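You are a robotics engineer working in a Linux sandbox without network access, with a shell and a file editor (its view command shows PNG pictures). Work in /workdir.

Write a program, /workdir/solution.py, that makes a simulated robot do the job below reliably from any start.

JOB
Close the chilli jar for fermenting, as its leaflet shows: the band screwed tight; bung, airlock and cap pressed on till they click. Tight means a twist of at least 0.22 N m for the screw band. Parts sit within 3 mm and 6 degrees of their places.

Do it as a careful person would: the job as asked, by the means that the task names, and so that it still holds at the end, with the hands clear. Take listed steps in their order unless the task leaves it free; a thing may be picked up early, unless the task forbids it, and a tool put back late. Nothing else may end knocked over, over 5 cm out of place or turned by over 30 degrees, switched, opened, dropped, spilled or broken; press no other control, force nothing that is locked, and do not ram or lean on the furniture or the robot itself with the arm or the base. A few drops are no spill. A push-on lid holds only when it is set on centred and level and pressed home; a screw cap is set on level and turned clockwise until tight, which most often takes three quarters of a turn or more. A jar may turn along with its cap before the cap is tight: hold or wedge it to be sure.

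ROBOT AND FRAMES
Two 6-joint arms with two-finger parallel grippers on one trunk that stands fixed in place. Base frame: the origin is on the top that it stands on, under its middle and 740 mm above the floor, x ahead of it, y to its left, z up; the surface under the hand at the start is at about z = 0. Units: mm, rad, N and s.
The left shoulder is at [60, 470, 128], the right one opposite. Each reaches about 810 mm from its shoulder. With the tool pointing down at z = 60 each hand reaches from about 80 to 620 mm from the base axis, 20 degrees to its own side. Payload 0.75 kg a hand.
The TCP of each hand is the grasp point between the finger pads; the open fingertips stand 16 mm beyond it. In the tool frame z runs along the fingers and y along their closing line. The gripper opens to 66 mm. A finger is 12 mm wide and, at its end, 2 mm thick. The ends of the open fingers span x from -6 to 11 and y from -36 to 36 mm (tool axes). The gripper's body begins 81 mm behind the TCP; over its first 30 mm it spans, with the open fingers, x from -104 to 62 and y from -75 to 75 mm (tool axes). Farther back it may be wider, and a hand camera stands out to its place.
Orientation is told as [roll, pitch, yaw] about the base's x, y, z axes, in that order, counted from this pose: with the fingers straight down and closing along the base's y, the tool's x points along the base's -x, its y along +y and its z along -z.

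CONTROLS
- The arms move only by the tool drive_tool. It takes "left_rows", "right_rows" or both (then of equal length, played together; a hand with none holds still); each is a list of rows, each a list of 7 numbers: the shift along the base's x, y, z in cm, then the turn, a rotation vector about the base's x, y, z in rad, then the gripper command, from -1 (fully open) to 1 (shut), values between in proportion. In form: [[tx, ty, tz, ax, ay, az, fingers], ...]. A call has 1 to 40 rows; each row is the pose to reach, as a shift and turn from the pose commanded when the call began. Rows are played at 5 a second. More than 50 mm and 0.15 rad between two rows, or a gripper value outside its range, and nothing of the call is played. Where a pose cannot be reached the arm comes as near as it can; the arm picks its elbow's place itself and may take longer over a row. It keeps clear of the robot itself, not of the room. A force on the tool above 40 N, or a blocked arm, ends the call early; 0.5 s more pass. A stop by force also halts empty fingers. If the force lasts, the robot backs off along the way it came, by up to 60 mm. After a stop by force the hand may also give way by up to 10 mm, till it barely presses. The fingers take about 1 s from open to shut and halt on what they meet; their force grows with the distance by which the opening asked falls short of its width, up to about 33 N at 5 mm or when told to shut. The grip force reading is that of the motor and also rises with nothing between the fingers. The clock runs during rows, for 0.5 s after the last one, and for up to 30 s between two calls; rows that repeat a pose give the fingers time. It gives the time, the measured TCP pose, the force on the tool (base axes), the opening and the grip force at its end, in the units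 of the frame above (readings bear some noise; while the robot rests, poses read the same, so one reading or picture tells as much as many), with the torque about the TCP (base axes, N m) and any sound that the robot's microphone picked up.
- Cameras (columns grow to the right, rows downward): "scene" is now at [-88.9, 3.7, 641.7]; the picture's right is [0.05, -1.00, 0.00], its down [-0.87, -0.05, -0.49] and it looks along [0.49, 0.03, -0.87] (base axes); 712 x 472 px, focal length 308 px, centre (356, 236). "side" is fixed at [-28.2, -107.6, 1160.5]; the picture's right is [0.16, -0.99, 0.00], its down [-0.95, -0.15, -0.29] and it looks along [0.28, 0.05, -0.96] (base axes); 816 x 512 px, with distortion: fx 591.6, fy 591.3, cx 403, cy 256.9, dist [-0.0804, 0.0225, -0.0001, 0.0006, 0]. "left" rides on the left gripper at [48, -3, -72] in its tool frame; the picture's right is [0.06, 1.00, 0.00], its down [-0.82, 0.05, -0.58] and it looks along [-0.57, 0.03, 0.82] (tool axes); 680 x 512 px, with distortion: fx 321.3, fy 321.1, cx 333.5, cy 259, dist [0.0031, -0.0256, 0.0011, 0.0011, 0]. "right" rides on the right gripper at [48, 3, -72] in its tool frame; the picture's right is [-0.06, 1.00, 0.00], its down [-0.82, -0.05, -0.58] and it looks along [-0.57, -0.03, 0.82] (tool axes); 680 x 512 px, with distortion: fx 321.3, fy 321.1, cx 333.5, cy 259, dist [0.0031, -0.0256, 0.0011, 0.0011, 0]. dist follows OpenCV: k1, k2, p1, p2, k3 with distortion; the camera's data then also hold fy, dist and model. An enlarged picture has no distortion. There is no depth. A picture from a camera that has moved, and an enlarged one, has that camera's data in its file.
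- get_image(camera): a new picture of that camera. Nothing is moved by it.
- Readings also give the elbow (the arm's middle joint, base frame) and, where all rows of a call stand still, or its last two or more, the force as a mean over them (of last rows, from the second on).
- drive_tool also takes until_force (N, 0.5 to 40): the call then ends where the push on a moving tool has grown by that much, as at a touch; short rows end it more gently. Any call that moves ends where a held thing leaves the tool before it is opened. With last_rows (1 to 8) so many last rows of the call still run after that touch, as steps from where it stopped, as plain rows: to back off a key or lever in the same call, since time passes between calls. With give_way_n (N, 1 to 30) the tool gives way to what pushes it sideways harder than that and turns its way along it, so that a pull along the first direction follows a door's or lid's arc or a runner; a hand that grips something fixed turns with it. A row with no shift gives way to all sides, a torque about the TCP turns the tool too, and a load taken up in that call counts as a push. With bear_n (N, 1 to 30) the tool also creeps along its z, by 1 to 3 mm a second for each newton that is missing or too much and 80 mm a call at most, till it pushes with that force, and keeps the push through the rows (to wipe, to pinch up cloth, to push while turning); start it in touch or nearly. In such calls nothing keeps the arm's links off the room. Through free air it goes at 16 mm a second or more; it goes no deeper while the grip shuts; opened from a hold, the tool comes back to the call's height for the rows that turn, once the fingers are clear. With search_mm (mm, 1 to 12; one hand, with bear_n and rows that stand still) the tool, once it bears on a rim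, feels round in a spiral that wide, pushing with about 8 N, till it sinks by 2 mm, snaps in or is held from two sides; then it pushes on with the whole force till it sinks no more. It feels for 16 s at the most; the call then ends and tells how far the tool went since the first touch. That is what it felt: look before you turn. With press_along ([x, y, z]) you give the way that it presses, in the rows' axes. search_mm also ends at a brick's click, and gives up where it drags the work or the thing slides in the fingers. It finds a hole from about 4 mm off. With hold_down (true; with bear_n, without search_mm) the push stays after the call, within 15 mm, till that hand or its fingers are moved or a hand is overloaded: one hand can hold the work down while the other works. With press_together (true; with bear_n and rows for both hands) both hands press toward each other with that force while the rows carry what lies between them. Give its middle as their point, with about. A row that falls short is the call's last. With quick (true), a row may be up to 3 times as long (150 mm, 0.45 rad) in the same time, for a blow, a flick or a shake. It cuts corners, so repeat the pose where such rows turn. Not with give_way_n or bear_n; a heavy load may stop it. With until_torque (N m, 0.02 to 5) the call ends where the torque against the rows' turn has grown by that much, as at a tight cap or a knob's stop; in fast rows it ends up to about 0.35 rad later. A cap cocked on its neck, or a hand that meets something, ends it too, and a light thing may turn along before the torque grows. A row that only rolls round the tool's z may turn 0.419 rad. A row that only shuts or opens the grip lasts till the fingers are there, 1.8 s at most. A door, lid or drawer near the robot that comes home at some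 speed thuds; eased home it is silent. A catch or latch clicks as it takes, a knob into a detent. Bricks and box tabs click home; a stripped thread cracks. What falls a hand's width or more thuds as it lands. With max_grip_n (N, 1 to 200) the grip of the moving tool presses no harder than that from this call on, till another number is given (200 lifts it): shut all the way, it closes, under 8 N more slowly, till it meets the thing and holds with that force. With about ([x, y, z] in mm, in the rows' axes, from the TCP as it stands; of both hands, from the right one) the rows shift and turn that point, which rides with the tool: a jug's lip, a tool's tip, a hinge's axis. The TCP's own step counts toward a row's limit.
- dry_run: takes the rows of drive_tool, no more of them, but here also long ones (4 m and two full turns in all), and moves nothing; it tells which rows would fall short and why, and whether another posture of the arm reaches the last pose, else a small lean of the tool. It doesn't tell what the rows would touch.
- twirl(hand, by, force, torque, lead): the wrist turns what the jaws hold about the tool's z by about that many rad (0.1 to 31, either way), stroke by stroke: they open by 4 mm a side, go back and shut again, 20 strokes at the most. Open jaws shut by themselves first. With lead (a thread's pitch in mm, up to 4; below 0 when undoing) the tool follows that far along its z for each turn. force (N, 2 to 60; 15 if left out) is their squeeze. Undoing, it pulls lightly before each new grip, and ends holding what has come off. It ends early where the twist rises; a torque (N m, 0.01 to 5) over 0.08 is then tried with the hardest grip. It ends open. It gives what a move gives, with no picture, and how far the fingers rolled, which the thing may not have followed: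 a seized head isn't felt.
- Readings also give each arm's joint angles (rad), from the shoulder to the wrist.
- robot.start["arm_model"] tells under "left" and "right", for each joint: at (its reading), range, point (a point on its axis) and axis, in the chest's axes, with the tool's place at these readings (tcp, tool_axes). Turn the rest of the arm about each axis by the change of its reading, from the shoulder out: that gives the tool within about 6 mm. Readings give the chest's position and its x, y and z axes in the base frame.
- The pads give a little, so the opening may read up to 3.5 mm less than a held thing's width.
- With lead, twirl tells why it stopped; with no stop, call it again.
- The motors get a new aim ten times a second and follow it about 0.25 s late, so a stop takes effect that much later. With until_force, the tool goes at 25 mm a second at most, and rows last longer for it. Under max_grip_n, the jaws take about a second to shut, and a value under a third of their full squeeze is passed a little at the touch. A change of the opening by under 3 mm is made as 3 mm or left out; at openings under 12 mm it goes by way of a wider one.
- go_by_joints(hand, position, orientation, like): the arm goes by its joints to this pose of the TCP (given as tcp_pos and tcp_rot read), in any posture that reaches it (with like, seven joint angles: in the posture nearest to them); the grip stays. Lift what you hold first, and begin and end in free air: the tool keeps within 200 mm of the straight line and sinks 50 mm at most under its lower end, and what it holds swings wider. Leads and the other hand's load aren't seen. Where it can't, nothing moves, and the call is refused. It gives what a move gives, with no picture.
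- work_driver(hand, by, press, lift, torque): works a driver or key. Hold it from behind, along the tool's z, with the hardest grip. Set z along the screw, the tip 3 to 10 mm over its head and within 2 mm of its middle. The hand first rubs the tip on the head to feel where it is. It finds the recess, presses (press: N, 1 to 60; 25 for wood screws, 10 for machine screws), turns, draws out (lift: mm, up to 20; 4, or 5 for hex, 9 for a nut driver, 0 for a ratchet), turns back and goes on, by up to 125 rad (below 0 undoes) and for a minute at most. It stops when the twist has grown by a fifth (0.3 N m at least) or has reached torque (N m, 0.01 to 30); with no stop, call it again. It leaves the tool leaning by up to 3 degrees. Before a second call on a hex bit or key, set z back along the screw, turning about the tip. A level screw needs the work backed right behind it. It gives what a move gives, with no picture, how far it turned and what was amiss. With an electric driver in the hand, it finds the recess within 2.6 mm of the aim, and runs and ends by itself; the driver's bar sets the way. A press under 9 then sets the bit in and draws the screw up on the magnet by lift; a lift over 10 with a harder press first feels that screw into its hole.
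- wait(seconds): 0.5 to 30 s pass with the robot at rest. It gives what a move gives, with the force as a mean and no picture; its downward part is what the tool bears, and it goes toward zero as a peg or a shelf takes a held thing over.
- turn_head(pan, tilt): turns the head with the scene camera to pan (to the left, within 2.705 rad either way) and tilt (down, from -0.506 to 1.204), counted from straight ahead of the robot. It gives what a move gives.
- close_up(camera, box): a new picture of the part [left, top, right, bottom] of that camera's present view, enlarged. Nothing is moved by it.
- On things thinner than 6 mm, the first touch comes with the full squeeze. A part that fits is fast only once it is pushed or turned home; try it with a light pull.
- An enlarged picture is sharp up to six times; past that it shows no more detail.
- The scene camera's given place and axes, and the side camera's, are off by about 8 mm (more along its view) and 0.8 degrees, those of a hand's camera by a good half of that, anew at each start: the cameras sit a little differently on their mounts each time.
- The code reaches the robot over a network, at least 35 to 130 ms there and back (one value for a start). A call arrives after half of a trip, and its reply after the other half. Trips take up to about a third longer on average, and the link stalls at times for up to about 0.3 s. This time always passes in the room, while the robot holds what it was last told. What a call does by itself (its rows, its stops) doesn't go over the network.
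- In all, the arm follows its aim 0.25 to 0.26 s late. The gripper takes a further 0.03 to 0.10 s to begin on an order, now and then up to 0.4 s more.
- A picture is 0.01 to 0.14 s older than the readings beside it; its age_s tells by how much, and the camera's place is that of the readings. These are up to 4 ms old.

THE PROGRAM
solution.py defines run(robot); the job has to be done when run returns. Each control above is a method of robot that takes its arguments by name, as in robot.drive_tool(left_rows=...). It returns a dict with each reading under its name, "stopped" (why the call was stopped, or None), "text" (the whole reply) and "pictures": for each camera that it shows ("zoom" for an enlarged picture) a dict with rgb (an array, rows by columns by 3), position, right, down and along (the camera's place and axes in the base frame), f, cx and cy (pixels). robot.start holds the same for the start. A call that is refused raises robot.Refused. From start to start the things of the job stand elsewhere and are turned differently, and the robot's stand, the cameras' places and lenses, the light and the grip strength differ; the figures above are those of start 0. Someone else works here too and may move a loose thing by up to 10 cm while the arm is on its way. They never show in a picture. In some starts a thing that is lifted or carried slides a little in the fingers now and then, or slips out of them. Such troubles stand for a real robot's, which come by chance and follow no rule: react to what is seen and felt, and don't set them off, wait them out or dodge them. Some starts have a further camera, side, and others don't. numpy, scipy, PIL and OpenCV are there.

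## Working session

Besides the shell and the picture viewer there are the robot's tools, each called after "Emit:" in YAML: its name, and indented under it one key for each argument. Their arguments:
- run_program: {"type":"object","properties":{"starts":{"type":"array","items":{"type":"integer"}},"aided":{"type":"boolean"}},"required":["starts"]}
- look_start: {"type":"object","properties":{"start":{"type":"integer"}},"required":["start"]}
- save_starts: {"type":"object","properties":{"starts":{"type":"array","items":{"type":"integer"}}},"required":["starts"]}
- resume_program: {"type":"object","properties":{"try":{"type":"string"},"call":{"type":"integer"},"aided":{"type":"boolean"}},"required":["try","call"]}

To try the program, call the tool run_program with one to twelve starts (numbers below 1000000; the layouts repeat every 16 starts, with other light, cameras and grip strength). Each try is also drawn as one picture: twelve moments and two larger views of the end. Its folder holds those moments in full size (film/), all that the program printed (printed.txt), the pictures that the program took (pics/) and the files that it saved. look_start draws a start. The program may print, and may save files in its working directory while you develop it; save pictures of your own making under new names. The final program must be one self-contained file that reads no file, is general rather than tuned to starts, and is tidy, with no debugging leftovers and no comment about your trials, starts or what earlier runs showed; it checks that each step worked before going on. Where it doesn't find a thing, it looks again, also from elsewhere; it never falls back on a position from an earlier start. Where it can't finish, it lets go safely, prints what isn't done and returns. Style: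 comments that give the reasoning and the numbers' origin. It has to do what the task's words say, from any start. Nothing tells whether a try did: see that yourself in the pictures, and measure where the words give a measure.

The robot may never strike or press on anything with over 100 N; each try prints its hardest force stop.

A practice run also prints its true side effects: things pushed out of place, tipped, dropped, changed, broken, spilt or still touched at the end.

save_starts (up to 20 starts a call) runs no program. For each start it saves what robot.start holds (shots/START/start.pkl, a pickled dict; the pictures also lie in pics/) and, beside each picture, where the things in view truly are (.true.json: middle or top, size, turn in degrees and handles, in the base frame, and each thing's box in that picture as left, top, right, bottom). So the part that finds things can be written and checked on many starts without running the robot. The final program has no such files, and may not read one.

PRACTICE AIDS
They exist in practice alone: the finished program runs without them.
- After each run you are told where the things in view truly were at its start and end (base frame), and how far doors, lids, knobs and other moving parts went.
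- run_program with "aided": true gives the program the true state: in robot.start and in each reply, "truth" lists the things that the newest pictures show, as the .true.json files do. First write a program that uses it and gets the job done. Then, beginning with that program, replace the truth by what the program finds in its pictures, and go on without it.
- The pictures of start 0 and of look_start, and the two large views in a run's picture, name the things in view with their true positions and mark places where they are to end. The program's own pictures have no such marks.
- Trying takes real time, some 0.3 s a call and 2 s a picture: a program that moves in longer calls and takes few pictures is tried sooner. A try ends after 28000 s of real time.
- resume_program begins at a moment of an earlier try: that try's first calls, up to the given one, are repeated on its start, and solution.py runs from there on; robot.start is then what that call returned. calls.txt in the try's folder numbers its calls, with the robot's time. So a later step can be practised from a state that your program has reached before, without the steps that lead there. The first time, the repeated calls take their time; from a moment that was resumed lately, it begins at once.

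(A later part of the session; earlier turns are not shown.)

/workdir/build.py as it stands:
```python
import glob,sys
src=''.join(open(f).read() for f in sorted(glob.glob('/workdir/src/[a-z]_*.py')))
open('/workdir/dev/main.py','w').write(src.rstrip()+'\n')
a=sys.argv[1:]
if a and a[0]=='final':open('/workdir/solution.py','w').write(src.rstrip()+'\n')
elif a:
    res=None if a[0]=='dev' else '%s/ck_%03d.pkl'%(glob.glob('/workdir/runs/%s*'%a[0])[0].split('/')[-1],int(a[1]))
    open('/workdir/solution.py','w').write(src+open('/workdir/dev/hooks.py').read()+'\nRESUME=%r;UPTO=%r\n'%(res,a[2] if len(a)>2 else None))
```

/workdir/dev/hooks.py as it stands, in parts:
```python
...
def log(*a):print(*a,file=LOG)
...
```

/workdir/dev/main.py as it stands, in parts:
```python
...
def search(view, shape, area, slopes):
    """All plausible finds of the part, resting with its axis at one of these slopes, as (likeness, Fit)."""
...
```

```bash
cd /workdir && python3 - <<'EOF'
import glob,re,numpy as np
rows=[]
for f in sorted(glob.glob('runs/04[17]_*/log.txt')+glob.glob('runs/05[03]_*/log.txt')):
    cur=None;name=None
    for l in open(f,errors='ignore'):
        if l.startswith('STEP'):name=l.split()[1]
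        if name!='seal':continue
        v=lambda:np.array(re.search(r'\[([^\]]*)\]',l)[1].split(),float)
        if l.startswith('PICK'):cur=dict(run=f[14:-8],z=v()[2],dz=0,low=[],tilt=0,ax=None)
        elif cur is None:continue
        elif l.startswith('HOLD'):cur['dz']+=v()[2];cur['tilt']+=float(re.search(r'tilt ([\d.]+)',l)[1])
        elif l.startswith('LOWER'):cur['low'].append(v())
        elif l.startswith('CHECK') and len(cur['low'])>1:
            rows.append((cur['run'],cur['z'],cur['low'][0][2],cur['dz'],cur['tilt'],cur['low'][-1][2],np.hypot(*cur['low'][-1][:2]),np.hypot(*v()[:2]),v()[2]));cur=None
        elif 'not closed' in l:print('notclosed',cur['run'],cur['z'],cur['low'])
for r in sorted(rows,key=lambda r:r[5]):print('%s z%.0f pick%.1f dz%.1f t%.1f left%.1f xy%.1f -> %.1f %.1f'%r,end=' | ')
EOF
```

```text
Traceback (most recent call last):
  File "<stdin>", line 14, in <module>
  File "<stdin>", line 8, in <lambda>
TypeError: 'NoneType' object is not subscriptable
```

```bash
cd /workdir && python3 build.py dev && wc -l solution.py && python3 -c "import ast;ast.parse(open('solution.py').read())" && ls runs | tail -3
```

```text
2128 solution.py
053_start125
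053_start126
053_start127
```

Emit:
run_program:
  starts: [128,129,130,131,132,133,134,135,136,137,138,139]

```text
start 128: the program ran to its end; ended at 811 s after 510 calls; force stops 0; side effects: none; picture: runs/054_start128/film.png
truly, at the start (base frame, mm): chilli jar middle [244.0, 145.0, 53.0], turned 110.0 degrees; stoneware weight middle [338.0, 231.0, 11.0], turned -140.0 degrees; rubber seal middle [140.0, 297.0, 18.0], turned 55.0 degrees; lid insert middle [382.0, 151.0, 9.0], turned -54.0 degrees; airlock float middle [292.0, -2.0, 18.0], turned -159.0 degrees; screw band middle [383.0, 362.0, 10.0], turned -52.0 degrees; rubber bung middle [447.0, -39.0, 9.0], turned 165.0 degrees; airlock middle [201.0, -90.0, 16.0], turned -40.0 degrees; airlock cap middle [203.0, 41.0, 7.0], turned -119.0 degrees; oak stave middle [377.0, -425.0, 49.0], turned 180.0 degrees; oak stave middle [377.0, -387.0, 49.0], turned 180.0 degrees; fermenting jar leaflet middle [614.0, 255.0, 133.0], turned -89.0 degrees; oak stave middle [423.0, -425.0, 49.0], turned 180.0 degrees; oak stave middle [377.0, -349.0, 49.0], turned 180.0 degrees; oak stave middle [423.0, -387.0, 49.0], turned 180.0 degrees; top hoop middle [255.0, -470.0, 7.0], turned 90.0 degrees
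truly, at the end (base frame, mm): chilli jar middle [248.0, 148.0, 53.0], turned 88.0 degrees; stoneware weight middle [249.0, 147.0, 91.0], turned 110.0 degrees; rubber seal middle [248.0, 148.0, 106.0], turned 30.0 degrees; lid insert middle [248.0, 147.0, 112.0], turned -137.0 degrees; airlock float middle [247.0, 149.0, 156.0], turned 139.0 degrees; screw band middle [248.0, 148.0, 105.0], turned -156.0 degrees; rubber bung middle [248.0, 147.0, 122.0], turned -31.0 degrees; airlock middle [248.0, 147.0, 148.0], turned 45.0 degrees; airlock cap middle [248.0, 147.0, 179.0], turned -73.0 degrees; oak stave middle [377.0, -425.0, 49.0], turned 180.0 degrees; oak stave middle [377.0, -387.0, 49.0], turned 180.0 degrees; oak stave middle [423.0, -425.0, 49.0], turned 180.0 degrees; oak stave middle [377.0, -349.0, 49.0], turned 180.0 degrees; oak stave middle [423.0, -387.0, 49.0], turned 180.0 degrees; top hoop middle [255.0, -470.0, 7.0], turned 90.0 degrees; oak stave middle [423.0, -349.0, 49.0], turned 180.0 degrees
{}

start 129: the program ran to its end; ended at 987 s after 613 calls; force stops 0; side effects: none; picture: runs/054_start129/film.png
truly, at the start (base frame, mm): chilli jar middle [191.0, 40.0, 53.0], turned 118.0 degrees; stoneware weight middle [412.0, 370.0, 11.0], turned -41.0 degrees; rubber seal middle [282.0, 394.0, 18.0], turned 78.0 degrees; lid insert middle [314.0, 305.0, 9.0], turned -84.0 degrees; airlock float middle [217.0, 194.0, 18.0], turned -146.0 degrees; screw band middle [302.0, 211.0, 10.0], turned -152.0 degrees; rubber bung middle [261.0, 273.0, 9.0], turned -40.0 degrees; airlock middle [450.0, -103.0, 16.0], turned -16.0 degrees; airlock cap middle [104.0, -121.0, 7.0], turned 39.0 degrees; oak stave middle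 [377.0, -425.0, 49.0], turned 180.0 degrees; oak stave middle [377.0, -387.0, 49.0], turned 180.0 degrees; oak stave middle [423.0, -425.0, 49.0], turned 180.0 degrees; oak stave middle [377.0, -349.0, 49.0], turned 180.0 degrees; oak stave middle [423.0, -387.0, 49.0], turned 180.0 degrees; top hoop middle [255.0, -470.0, 7.0], turned 90.0 degrees; oak stave middle [423.0, -349.0, 49.0], turned 180.0 degrees
truly, at the end (base frame, mm): chilli jar middle [191.0, 47.0, 53.0], turned 97.0 degrees; stoneware weight middle [191.0, 48.0, 91.0], turned -122.0 degrees; rubber seal middle [191.0, 47.0, 106.0], turned -8.0 degrees; lid insert middle [191.0, 46.0, 112.0], turned -165.0 degrees; airlock float middle [189.0, 46.0, 156.0], turned 150.0 degrees; screw band middle [191.0, 47.0, 105.0], turned 121.0 degrees; rubber bung middle [191.0, 46.0, 122.0], turned 180.0 degrees; airlock middle [191.0, 46.0, 148.0], turned -63.0 degrees; airlock cap middle [191.0, 46.0, 179.0], turned -2.0 degrees; oak stave middle [377.0, -425.0, 49.0], turned 180.0 degrees; oak stave middle [377.0, -387.0, 49.0], turned 180.0 degrees; oak stave middle [423.0, -425.0, 49.0], turned 180.0 degrees; oak stave middle [377.0, -349.0, 49.0], turned 180.0 degrees; oak stave middle [423.0, -387.0, 49.0], turned 180.0 degrees; top hoop middle [255.0, -470.0, 7.0], turned 90.0 degrees; oak stave middle [423.0, -349.0, 49.0], turned 180.0 degrees
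{'the band is not where it was': 1, 'the bung lies the other way round': 1, 'the cap is not where it was': 1}

start 130: the program ran to its end; ended at 893 s after 531 calls; force stops 0; side effects: none; picture: runs/054_start130/film.png
truly, at the start (base frame, mm): chilli jar middle [246.0, 176.0, 53.0], turned -141.0 degrees; stoneware weight middle [362.0, 274.0, 11.0], turned 36.0 degrees; rubber seal middle [210.0, 343.0, 18.0], turned 98.0 degrees; lid insert middle [455.0, 103.0, 9.0], turned 126.0 degrees; airlock float middle [269.0, 91.0, 18.0], turned 94.0 degrees; screw band middle [339.0, 375.0, 10.0], turned -92.0 degrees; rubber bung middle [219.0, -53.0, 9.0], turned -27.0 degrees; airlock middle [201.0, 244.0, 16.0], turned 12.0 degrees; airlock cap middle [283.0, -137.0, 7.0], turned -107.0 degrees; oak stave middle [377.0, -425.0, 49.0], turned 180.0 degrees; oak stave middle [377.0, -387.0, 49.0], turned 180.0 degrees; oak stave middle [423.0, -425.0, 49.0], turned 180.0 degrees; oak stave middle [377.0, -349.0, 49.0], turned 180.0 degrees; oak stave middle [423.0, -387.0, 49.0], turned 180.0 degrees; seal rest middle [210.0, 343.0, 8.0], turned 98.0 degrees; top hoop middle [255.0, -470.0, 7.0], turned 90.0 degrees
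truly, at the end (base frame, mm): chilli jar middle [244.0, 176.0, 53.0], turned -148.0 degrees; stoneware weight middle [243.0, 175.0, 91.0], turned 13.0 degrees; rubber seal middle [244.0, 176.0, 106.0], turned 59.0 degrees; lid insert middle [244.0, 175.0, 112.0], turned -122.0 degrees; airlock float middle [243.0, 174.0, 156.0], turned 78.0 degrees; screw band middle [244.0, 176.0, 105.0], turned -164.0 degrees; rubber bung middle [244.0, 175.0, 122.0], turned -14.0 degrees; airlock middle [244.0, 175.0, 148.0], turned 164.0 degrees; airlock cap middle [244.0, 175.0, 179.0], turned 178.0 degrees; oak stave middle [377.0, -425.0, 49.0], turned 180.0 degrees; oak stave middle [377.0, -387.0, 49.0], turned 180.0 degrees; oak stave middle [423.0, -425.0, 49.0], turned 180.0 degrees; oak stave middle [377.0, -349.0, 49.0], turned 180.0 degrees; oak stave middle [423.0, -387.0, 49.0], turned 180.0 degrees; top hoop middle [255.0, -470.0, 7.0], turned 90.0 degrees; oak stave middle [423.0, -349.0, 49.0], turned 180.0 degrees
{'the airlock is not where it was': 3}

start 131: the program ran to its end; ended at 834 s after 533 calls; force stops 0; side effects: none; picture: runs/054_start131/film.png
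truly, at the start (base frame, mm): chilli jar middle [139.0, 13.0, 53.0], turned -37.0 degrees; stoneware weight middle [346.0, 130.0, 11.0], turned 85.0 degrees; rubber seal middle [263.0, 368.0, 18.0], turned 75.0 degrees; lid insert middle [80.0, 149.0, 9.0], turned 92.0 degrees; airlock float middle [215.0, 270.0, 18.0], turned -121.0 degrees; screw band middle [327.0, 228.0, 10.0], turned -92.0 degrees; rubber bung middle [284.0, 205.0, 9.0], turned 38.0 degrees; airlock middle [203.0, -61.0, 16.0], turned 124.0 degrees; airlock cap middle [461.0, 216.0, 7.0], turned -3.0 degrees; oak stave middle [377.0, -425.0, 49.0], turned 180.0 degrees; oak stave middle [377.0, -387.0, 49.0], turned 180.0 degrees; oak stave middle [423.0, -425.0, 49.0], turned 180.0 degrees; oak stave middle [377.0, -349.0, 49.0], turned 180.0 degrees; oak stave middle [423.0, -387.0, 49.0], turned 180.0 degrees; top hoop middle [255.0, -470.0, 7.0], turned 90.0 degrees; oak stave middle [423.0, -349.0, 49.0], turned 180.0 degrees
truly, at the end (base frame, mm): chilli jar middle [139.0, 12.0, 53.0], turned -52.0 degrees; stoneware weight middle [139.0, 11.0, 91.0], turned 25.0 degrees; rubber seal middle [139.0, 12.0, 106.0], turned 2.0 degrees; lid insert middle [139.0, 12.0, 112.0], turned -11.0 degrees; airlock float middle [139.0, 12.0, 156.0], turned -136.0 degrees; screw band middle [139.0, 12.0, 105.0], turned 124.0 degrees; rubber bung middle [139.0, 12.0, 122.0], turned 0.0 degrees; airlock middle [139.0, 12.0, 148.0], turned -19.0 degrees; airlock cap middle [139.0, 12.0, 179.0], turned 94.0 degrees; oak stave middle [377.0, -425.0, 49.0], turned 180.0 degrees; oak stave middle [377.0, -387.0, 49.0], turned 180.0 degrees; oak stave middle [423.0, -425.0, 49.0], turned 180.0 degrees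; oak stave middle [377.0, -349.0, 49.0], turned 180.0 degrees; oak stave middle [423.0, -387.0, 49.0], turned 180.0 degrees; top hoop middle [255.0, -470.0, 7.0], turned 90.0 degrees; oak stave middle [423.0, -349.0, 49.0], turned 180.0 degrees
{'the weight is not where it was': 1}

start 132: the program ran to its end; ended at 774 s after 504 calls; force stops 0; side effects: none; picture: runs/054_start132/film.png
truly, at the start (base frame, mm): chilli jar middle [148.0, 17.0, 53.0], turned -108.0 degrees; stoneware weight middle [295.0, 137.0, 11.0], turned 50.0 degrees; rubber seal middle [176.0, 263.0, 18.0], turned 58.0 degrees; lid insert middle [405.0, 222.0, 9.0], turned 106.0 degrees; airlock float middle [278.0, 201.0, 18.0], turned -147.0 degrees; screw band middle [330.0, 337.0, 10.0], turned -142.0 degrees; rubber bung middle [176.0, 95.0, 9.0], turned -81.0 degrees; airlock middle [275.0, -110.0, 16.0], turned 75.0 degrees; airlock cap middle [242.0, 30.0, 7.0], turned -127.0 degrees; oak stave middle [377.0, -425.0, 49.0], turned 180.0 degrees; oak stave middle [377.0, -387.0, 49.0], turned 180.0 degrees; oak stave middle [423.0, -425.0, 49.0], turned 180.0 degrees; oak stave middle [377.0, -349.0, 49.0], turned 180.0 degrees; oak stave middle [423.0, -387.0, 49.0], turned 180.0 degrees; top hoop middle [255.0, -470.0, 7.0], turned 90.0 degrees; oak stave middle [423.0, -349.0, 49.0], turned 180.0 degrees
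truly, at the end (base frame, mm): chilli jar middle [144.0, 20.0, 53.0], turned -121.0 degrees; stoneware weight middle [144.0, 17.0, 91.0], turned 37.0 degrees; rubber seal middle [144.0, 20.0, 106.0], turned 29.0 degrees; lid insert middle [144.0, 20.0, 112.0], turned 105.0 degrees; airlock float middle [143.0, 19.0, 156.0], turned -179.0 degrees; screw band middle [144.0, 20.0, 105.0], turned -162.0 degrees; rubber bung middle [144.0, 20.0, 122.0], turned -101.0 degrees; airlock middle [144.0, 20.0, 148.0], turned -14.0 degrees; airlock cap middle [144.0, 20.0, 179.0], turned -96.0 degrees; oak stave middle [377.0, -425.0, 49.0], turned 180.0 degrees; oak stave middle [377.0, -387.0, 49.0], turned 180.0 degrees; oak stave middle [423.0, -425.0, 49.0], turned 180.0 degrees; oak stave middle [377.0, -349.0, 49.0], turned 180.0 degrees; oak stave middle [423.0, -387.0, 49.0], turned 180.0 degrees; top hoop middle [255.0, -470.0, 7.0], turned 90.0 degrees; oak stave middle [423.0, -349.0, 49.0], turned 180.0 degrees
{'the band is not where it was': 1, 'the float has left the fingers': 1}

start 133: the program ran to its end; ended at 1015 s after 664 calls; force stops 0; side effects: none; picture: runs/054_start133/film.png
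truly, at the start (base frame, mm): chilli jar middle [35.0, 105.0, 53.0], turned -85.0 degrees; stoneware weight middle [353.0, 254.0, 11.0], turned -81.0 degrees; rubber seal middle [122.0, 291.0, 18.0], turned 92.0 degrees; lid insert middle [293.0, 39.0, 9.0], turned -108.0 degrees; airlock float middle [205.0, 23.0, 18.0], turned -81.0 degrees; screw band middle [427.0, 379.0, 10.0], turned 59.0 degrees; rubber bung middle [196.0, -124.0, 9.0], turned -57.0 degrees; airlock middle [433.0, 212.0, 16.0], turned -173.0 degrees; airlock cap middle [217.0, 88.0, 7.0], turned 91.0 degrees; oak stave middle [377.0, -425.0, 49.0], turned 180.0 degrees; oak stave middle [377.0, -387.0, 49.0], turned 180.0 degrees; oak stave middle [423.0, -425.0, 49.0], turned 180.0 degrees; oak stave middle [377.0, -349.0, 49.0], turned 180.0 degrees; oak stave middle [423.0, -387.0, 49.0], turned 180.0 degrees; top hoop middle [255.0, -470.0, 7.0], turned 90.0 degrees; oak stave middle [423.0, -349.0, 49.0], turned 180.0 degrees
truly, at the end (base frame, mm): chilli jar middle [32.0, 102.0, 53.0], turned -100.0 degrees; stoneware weight middle [32.0, 101.0, 91.0], turned -6.0 degrees; rubber seal middle [32.0, 102.0, 106.0], turned 104.0 degrees; lid insert middle [33.0, 102.0, 112.0], turned -63.0 degrees; airlock float middle [32.0, 101.0, 156.0], turned 56.0 degrees; screw band middle [32.0, 102.0, 105.0], turned 18.0 degrees; rubber bung middle [33.0, 102.0, 122.0], turned -104.0 degrees; airlock middle [33.0, 102.0, 148.0], turned 16.0 degrees; airlock cap middle [33.0, 102.0, 179.0], turned -148.0 degrees; oak stave middle [377.0, -425.0, 49.0], turned 180.0 degrees; oak stave middle [377.0, -387.0, 49.0], turned 180.0 degrees; oak stave middle [423.0, -425.0, 49.0], turned 180.0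 degrees; oak stave middle [377.0, -349.0, 49.0], turned 180.0 degrees; oak stave middle [423.0, -387.0, 49.0], turned 180.0 degrees; top hoop middle [255.0, -470.0, 7.0], turned 90.0 degrees; oak stave middle [423.0, -349.0, 49.0], turned 180.0 degrees
{}

start 134: the program ran to its end; ended at 796 s after 505 calls; force stops 0; side effects: none; picture: runs/054_start134/film.png
truly, at the start (base frame, mm): chilli jar middle [230.0, 118.0, 53.0], turned -175.0 degrees; stoneware weight middle [139.0, 200.0, 11.0], turned -132.0 degrees; rubber seal middle [312.0, 313.0, 18.0], turned 126.0 degrees; lid insert middle [269.0, 421.0, 9.0], turned -154.0 degrees; airlock float middle [360.0, 144.0, 18.0], turned -84.0 degrees; screw band middle [127.0, 309.0, 10.0], turned -40.0 degrees; rubber bung middle [232.0, -9.0, 9.0], turned 37.0 degrees; airlock middle [235.0, -63.0, 16.0], turned 51.0 degrees; airlock cap middle [101.0, 74.0, 7.0], turned -65.0 degrees; fermenting jar leaflet middle [559.0, 313.0, 133.0], turned -98.0 degrees; oak stave middle [377.0, -375.0, 49.0], turned 180.0 degrees; seal rest middle [312.0, 313.0, 8.0], turned 126.0 degrees; oak stave middle [377.0, -337.0, 49.0], turned 180.0 degrees; oak stave middle [423.0, -375.0, 49.0], turned 180.0 degrees; top hoop middle [255.0, -420.0, 7.0], turned 90.0 degrees; oak stave middle [423.0, -337.0, 49.0], turned 180.0 degrees
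truly, at the end (base frame, mm): chilli jar middle [232.0, 119.0, 53.0], turned 169.0 degrees; stoneware weight middle [232.0, 118.0, 91.0], turned 3.0 degrees; rubber seal middle [232.0, 118.0, 106.0], turned 77.0 degrees; lid insert middle [232.0, 118.0, 112.0], turned 145.0 degrees; airlock float middle [234.0, 119.0, 156.0], turned -71.0 degrees; screw band middle [232.0, 119.0, 105.0], turned -68.0 degrees; rubber bung middle [232.0, 118.0, 122.0], turned 37.0 degrees; airlock middle [232.0, 118.0, 148.0], turned 165.0 degrees; airlock cap middle [232.0, 118.0, 179.0], turned -50.0 degrees; oak stave middle [377.0, -375.0, 49.0], turned 180.0 degrees; oak stave middle [377.0, -337.0, 49.0], turned 180.0 degrees; oak stave middle [423.0, -375.0, 49.0], turned 180.0 degrees; top hoop middle [255.0, -420.0, 7.0], turned 90.0 degrees; oak stave middle [423.0, -337.0, 49.0], turned 180.0 degrees; oak stave middle [377.0, -299.0, 49.0], turned 180.0 degrees; stave holder middle [400.0, -375.0, 10.0], turned -90.0 degrees
{}

start 135: the program ran to its end; ended at 1046 s after 657 calls; force stops 0; side effects: none; picture: runs/054_start135/film.png
truly, at the start (base frame, mm): chilli jar middle [239.0, -95.0, 53.0], turned -125.0 degrees; stoneware weight middle [393.0, 186.0, 11.0], turned -52.0 degrees; rubber seal middle [271.0, 403.0, 18.0], turned 99.0 degrees; lid insert middle [391.0, 363.0, 9.0], turned -146.0 degrees; airlock float middle [335.0, 154.0, 18.0], turned -134.0 degrees; screw band middle [258.0, 71.0, 10.0], turned -124.0 degrees; rubber bung middle [263.0, 155.0, 9.0], turned -128.0 degrees; airlock middle [166.0, 107.0, 16.0], turned 173.0 degrees; airlock cap middle [138.0, -10.0, 7.0], turned 57.0 degrees; airlock holder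 middle [370.0, -15.0, 13.0], turned -90.0 degrees; seal rest middle [271.0, 403.0, 8.0], turned 99.0 degrees; oak stave middle [377.0, -349.0, 49.0], turned -180.0 degrees; coffee tower leaflet middle [586.0, -200.0, 133.0], turned 90.0 degrees; fermenting jar leaflet middle [644.0, 286.0, 133.0], turned -85.0 degrees; oak stave middle [423.0, -349.0, 49.0], turned -180.0 degrees; wing nut middle [260.0, -355.0, 11.0], turned -180.0 degrees
truly, at the end (base frame, mm): chilli jar middle [235.0, -85.0, 53.0], turned -145.0 degrees; stoneware weight middle [235.0, -86.0, 91.0], turned 167.0 degrees; rubber seal middle [235.0, -84.0, 106.0], turned 43.0 degrees; lid insert middle [235.0, -84.0, 112.0], turned 136.0 degrees; airlock float middle [235.0, -85.0, 156.0], turned 105.0 degrees; screw band middle [235.0, -85.0, 105.0], turned 152.0 degrees; rubber bung middle [235.0, -84.0, 122.0], turned -143.0 degrees; airlock middle [235.0, -84.0, 148.0], turned 60.0 degrees; airlock cap middle [235.0, -84.0, 179.0], turned 24.0 degrees; oak stave middle [377.0, -425.0, 49.0], turned -180.0 degrees; oak stave middle [377.0, -387.0, 49.0], turned -180.0 degrees; oak stave middle [423.0, -425.0, 49.0], turned -180.0 degrees; oak stave middle [377.0, -349.0, 49.0], turned -180.0 degrees; oak stave middle [423.0, -387.0, 49.0], turned -180.0 degrees; top hoop middle [255.0, -470.0, 7.0], turned 90.0 degrees; oak stave middle [423.0, -349.0, 49.0], turned -180.0 degrees
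{'the fingers have not closed on the weight': 1, 'the seal is not in its seat': 1}

start 136: the program ran to its end; ended at 945 s after 582 calls; force stops 0; side effects: none; picture: runs/054_start136/film.png
truly, at the start (base frame, mm): chilli jar middle [121.0, -122.0, 53.0], turned 23.0 degrees; stoneware weight middle [175.0, 152.0, 11.0], turned 164.0 degrees; rubber seal middle [178.0, 231.0, 18.0], turned 89.0 degrees; lid insert middle [93.0, 104.0, 9.0], turned -159.0 degrees; airlock float middle [289.0, -26.0, 18.0], turned 122.0 degrees; screw band middle [341.0, 257.0, 10.0], turned 54.0 degrees; rubber bung middle [285.0, 24.0, 9.0], turned -23.0 degrees; airlock middle [336.0, 142.0, 16.0], turned -113.0 degrees; airlock cap middle [246.0, 114.0, 7.0], turned 151.0 degrees; airlock holder middle [370.0, -15.0, 13.0], turned -90.0 degrees; seal rest middle [178.0, 231.0, 8.0], turned 89.0 degrees; oak stave middle [377.0, -349.0, 49.0], turned -180.0 degrees; oak stave middle [423.0, -349.0, 49.0], turned -180.0 degrees; coffee tower leaflet middle [586.0, -200.0, 133.0], turned 90.0 degrees; oak stave middle [377.0, -387.0, 49.0], turned -180.0 degrees; wing nut middle [260.0, -355.0, 11.0], turned -180.0 degrees
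truly, at the end (base frame, mm): chilli jar middle [118.0, -119.0, 53.0], turned 17.0 degrees; stoneware weight middle [119.0, -117.0, 91.0], turned -157.0 degrees; rubber seal middle [118.0, -118.0, 106.0], turned 63.0 degrees; lid insert middle [118.0, -118.0, 112.0], turned 149.0 degrees; airlock float middle [119.0, -117.0, 156.0], turned -162.0 degrees; screw band middle [118.0, -119.0, 105.0], turned -12.0 degrees; rubber bung middle [118.0, -118.0, 122.0], turned -40.0 degrees; airlock middle [118.0, -118.0, 148.0], turned 44.0 degrees; airlock cap middle [118.0, -118.0, 179.0], turned 153.0 degrees; oak stave middle [377.0, -425.0, 49.0], turned -180.0 degrees; oak stave middle [377.0, -387.0, 49.0], turned -180.0 degrees; oak stave middle [423.0, -425.0, 49.0], turned -180.0 degrees; oak stave middle [377.0, -349.0, 49.0], turned -180.0 degrees; oak stave middle [423.0, -387.0, 49.0], turned -180.0 degrees; top hoop middle [255.0, -470.0, 7.0], turned 90.0 degrees; oak stave middle [423.0, -349.0, 49.0], turned -180.0 degrees
{}

start 137: the program ran to its end; ended at 876 s after 559 calls; force stops 0; side effects: none; picture: runs/054_start137/film.png
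truly, at the start (base frame, mm): chilli jar middle [298.0, 150.0, 53.0], turned -77.0 degrees; stoneware weight middle [214.0, 81.0, 11.0], turned -171.0 degrees; rubber seal middle [336.0, 375.0, 18.0], turned 71.0 degrees; lid insert middle [181.0, 213.0, 9.0], turned 26.0 degrees; airlock float middle [218.0, -13.0, 18.0], turned 24.0 degrees; screw band middle [413.0, 235.0, 10.0], turned 99.0 degrees; rubber bung middle [407.0, -128.0, 9.0], turned -158.0 degrees; airlock middle [299.0, 262.0, 16.0], turned 55.0 degrees; airlock cap middle [176.0, -87.0, 7.0], turned 173.0 degrees; airlock holder middle [370.0, -15.0, 13.0], turned -90.0 degrees; coffee tower leaflet middle [586.0, -200.0, 133.0], turned 90.0 degrees; seal rest middle [336.0, 375.0, 8.0], turned 71.0 degrees; oak stave middle [377.0, -349.0, 49.0], turned 180.0 degrees; oak stave middle [423.0, -349.0, 49.0], turned 180.0 degrees; oak stave middle [377.0, -387.0, 49.0], turned 180.0 degrees; wing nut middle [260.0, -355.0, 11.0], turned -180.0 degrees
truly, at the end (base frame, mm): chilli jar middle [290.0, 151.0, 53.0], turned -97.0 degrees; stoneware weight middle [289.0, 152.0, 91.0], turned -130.0 degrees; rubber seal middle [290.0, 151.0, 106.0], turned -25.0 degrees; lid insert middle [290.0, 151.0, 112.0], turned 96.0 degrees; airlock float middle [290.0, 150.0, 156.0], turned 12.0 degrees; screw band middle [290.0, 151.0, 105.0], turned -62.0 degrees; rubber bung middle [290.0, 151.0, 122.0], turned -89.0 degrees; airlock middle [290.0, 151.0, 148.0], turned 179.0 degrees; airlock cap middle [290.0, 151.0, 180.0], turned -142.0 degrees; oak stave middle [377.0, -425.0, 49.0], turned 180.0 degrees; oak stave middle [377.0, -387.0, 49.0], turned 180.0 degrees; oak stave middle [423.0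, -425.0, 49.0], turned 180.0 degrees; oak stave middle [377.0, -349.0, 49.0], turned 180.0 degrees; oak stave middle [423.0, -387.0, 49.0], turned 180.0 degrees; top hoop middle [255.0, -470.0, 7.0], turned 90.0 degrees; oak stave middle [423.0, -349.0, 49.0], turned 180.0 degrees
{'the weight is not in its seat': 1, 'the band is not where it was': 1}

start 138: the program ran to its end; ended at 861 s after 549 calls; force stops 0; side effects: none; picture: runs/054_start138/film.png
truly, at the start (base frame, mm): chilli jar middle [350.0, 147.0, 53.0], turned 70.0 degrees; stoneware weight middle [265.0, 463.0, 11.0], turned 72.0 degrees; rubber seal middle [209.0, 383.0, 18.0], turned 87.0 degrees; lid insert middle [376.0, 298.0, 9.0], turned -54.0 degrees; airlock float middle [185.0, -26.0, 18.0], turned 42.0 degrees; screw band middle [468.0, 321.0, 10.0], turned -156.0 degrees; rubber bung middle [443.0, 58.0, 9.0], turned 140.0 degrees; airlock middle [267.0, 187.0, 16.0], turned -169.0 degrees; airlock cap middle [246.0, 26.0, 7.0], turned 0.0 degrees; seal rest middle [209.0, 383.0, 8.0], turned 87.0 degrees; oak stave middle [377.0, -425.0, 49.0], turned 180.0 degrees; oak stave middle [377.0, -387.0, 49.0], turned 180.0 degrees; oak stave middle [423.0, -425.0, 49.0], turned 180.0 degrees; oak stave middle [377.0, -349.0, 49.0], turned 180.0 degrees; oak stave middle [423.0, -387.0, 49.0], turned 180.0 degrees; top hoop middle [255.0, -470.0, 7.0], turned 90.0 degrees
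truly, at the end (base frame, mm): chilli jar middle [348.0, 148.0, 53.0], turned 44.0 degrees; stoneware weight middle [348.0, 144.0, 91.0], turned -14.0 degrees; rubber seal middle [348.0, 148.0, 106.0], turned -9.0 degrees; lid insert middle [348.0, 148.0, 112.0], turned -130.0 degrees; airlock float middle [349.0, 148.0, 156.0], turned 57.0 degrees; screw band middle [348.0, 148.0, 105.0], turned -137.0 degrees; rubber bung middle [348.0, 148.0, 122.0], turned -149.0 degrees; airlock middle [348.0, 148.0, 148.0], turned 48.0 degrees; airlock cap middle [349.0, 148.0, 180.0], turned 16.0 degrees; oak stave middle [377.0, -425.0, 49.0], turned 180.0 degrees; oak stave middle [377.0, -387.0, 49.0], turned 180.0 degrees; oak stave middle [423.0, -425.0, 49.0], turned 180.0 degrees; oak stave middle [377.0, -349.0, 49.0], turned 180.0 degrees; oak stave middle [423.0, -387.0, 49.0], turned 180.0 degrees; top hoop middle [255.0, -470.0, 7.0], turned 90.0 degrees; oak stave middle [423.0, -349.0, 49.0], turned 180.0 degrees
{'the seal has left the fingers': 1}

start 139: the program ran to its end; ended at 884 s after 549 calls; force stops 0; side effects: none; picture: runs/054_start139/film.png
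truly, at the start (base frame, mm): chilli jar middle [218.0, 196.0, 53.0], turned -33.0 degrees; stoneware weight middle [409.0, 369.0, 11.0], turned 179.0 degrees; rubber seal middle [240.0, 331.0, 18.0], turned 86.0 degrees; lid insert middle [269.0, -47.0, 9.0], turned -100.0 degrees; airlock float middle [326.0, 196.0, 18.0], turned 116.0 degrees; screw band middle [433.0, 104.0, 10.0], turned -169.0 degrees; rubber bung middle [458.0, 37.0, 9.0], turned -158.0 degrees; airlock middle [194.0, -101.0, 16.0], turned 117.0 degrees; airlock cap middle [331.0, -235.0, 7.0], turned -63.0 degrees; oak stave middle [377.0, -475.0, 49.0], turned 180.0 degrees; oak stave middle [377.0, -437.0, 49.0], turned 180.0 degrees; oak stave middle [377.0, -399.0, 49.0], turned 180.0 degrees; oak stave middle [423.0, -475.0, 49.0], turned 180.0 degrees; oak stave middle [423.0, -437.0, 49.0], turned 180.0 degrees; oak stave middle [423.0, -399.0, 49.0], turned 180.0 degrees; wing nut middle [260.0, -405.0, 11.0], turned -180.0 degrees
truly, at the end (base frame, mm): chilli jar middle [217.0, 195.0, 53.0], turned -53.0 degrees; stoneware weight middle [217.0, 196.0, 91.0], turned -176.0 degrees; rubber seal middle [218.0, 195.0, 106.0], turned 37.0 degrees; lid insert middle [218.0, 195.0, 112.0], turned -105.0 degrees; airlock float middle [218.0, 196.0, 156.0], turned 75.0 degrees; screw band middle [217.0, 195.0, 105.0], turned 175.0 degrees; rubber bung middle [218.0, 195.0, 122.0], turned -24.0 degrees; airlock middle [218.0, 195.0, 148.0], turned -75.0 degrees; airlock cap middle [218.0, 195.0, 179.0], turned -48.0 degrees; oak stave middle [377.0, -475.0, 49.0], turned 180.0 degrees; oak stave middle [377.0, -437.0, 49.0], turned 180.0 degrees; oak stave middle [377.0, -399.0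, 49.0], turned 180.0 degrees; oak stave middle [423.0, -475.0, 49.0], turned 180.0 degrees; oak stave middle [423.0, -437.0, 49.0], turned 180.0 degrees; oak stave middle [423.0, -399.0, 49.0], turned 180.0 degrees; wing nut middle [260.0, -405.0, 11.0], turned -180.0 degrees
{}
```

```bash
cd /workdir && sh dev/sum.sh 054; cat dev/sum.sh
```

```text
054_start128: twist n19 med 0.16 top 0.34 0.50; bung x1 20N -1.6; cap x1 8N -1.0; airlock x1 16N -1.4; 
054_start129: twist n17 med 0.14 top 0.38 0.42; bung x1 20N -1.4; cap x1 10N -1.1; airlock x1 14N -1.1; 
054_start130: twist n16 med 0.14 top 0.39 0.49; bung x1 20N -1.2; cap x1 6N -0.8; airlock x1 16N -1.0; 
054_start131: twist n17 med 0.19 top 0.37 0.59; bung x1 20N -1.3; cap x1 8N -0.7; airlock x1 18N -1.2; 
054_start132: twist n17 med 0.15 top 0.47 0.57; bung x1 18N -1.1; cap x1 12N -1.0; airlock x1 14N -2.1; 
054_start133: twist n36 med 0.16 top 0.49 0.52; bung x1 24N -1.5; cap x1 8N -1.1; airlock x1 12N -1.1; 
054_start134: twist n17 med 0.13 top 0.28 0.49; bung x1 18N -1.3; cap x1 8N -1.2; airlock x1 14N -1.3; 
054_start135: twist n17 med 0.18 top 0.53 0.54; bung x1 24N -1.3; cap x1 12N -1.0; airlock x1 12N -1.2; 
054_start136: twist n16 med 0.12 top 0.22 0.52; bung x1 18N -1.1; cap x1 6N -1.1; airlock x1 16N -1.1; 
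054_start137: twist n17 med 0.13 top 0.33 0.60; bung x1 22N -1.4; cap x1 ; airlock x1 16N -1.5; 
054_start138: twist n22 med 0.19 top 0.48 0.58; bung x1 20N -1.0; cap x1 ; airlock x1 16N -1.4;  1 heard=thud 
054_start139: twist n17 med 0.17 top 0.47 0.48; bung x1 18N -1.2; cap x1 8N -1.3; airlock x1 12N -1.2; 
#!/bin/bash
# usage: sum.sh RUN  (twist, clicks and troubles of each try)
for d in /workdir/runs/$1_*; do echo -n "$(basename $d): "; grep -a "^twist" $d/log.txt | awk '{print $3}' | sort -n | awk '{v[NR]=$1} END{printf "twist n%d med %.2f top %.2f %.2f; ",NR,v[int((NR+1)/2)],v[NR-1],v[NR]}'; awk '/^STEP/{n=$2} /heard=.*snap|heard=.*click/{c[n]++} /^press/{v[n]=sprintf("%sN %.1f",$2,$3)} END{for(k in c)printf "%s x%d %s; ",k,c[k],v[k]}' $d/log.txt; grep -a -o "heard=.*" $d/log.txt | grep -v "snap\|None" | sort | uniq -c | tr -s ' ' | tr '\n' ' '; echo; done
```

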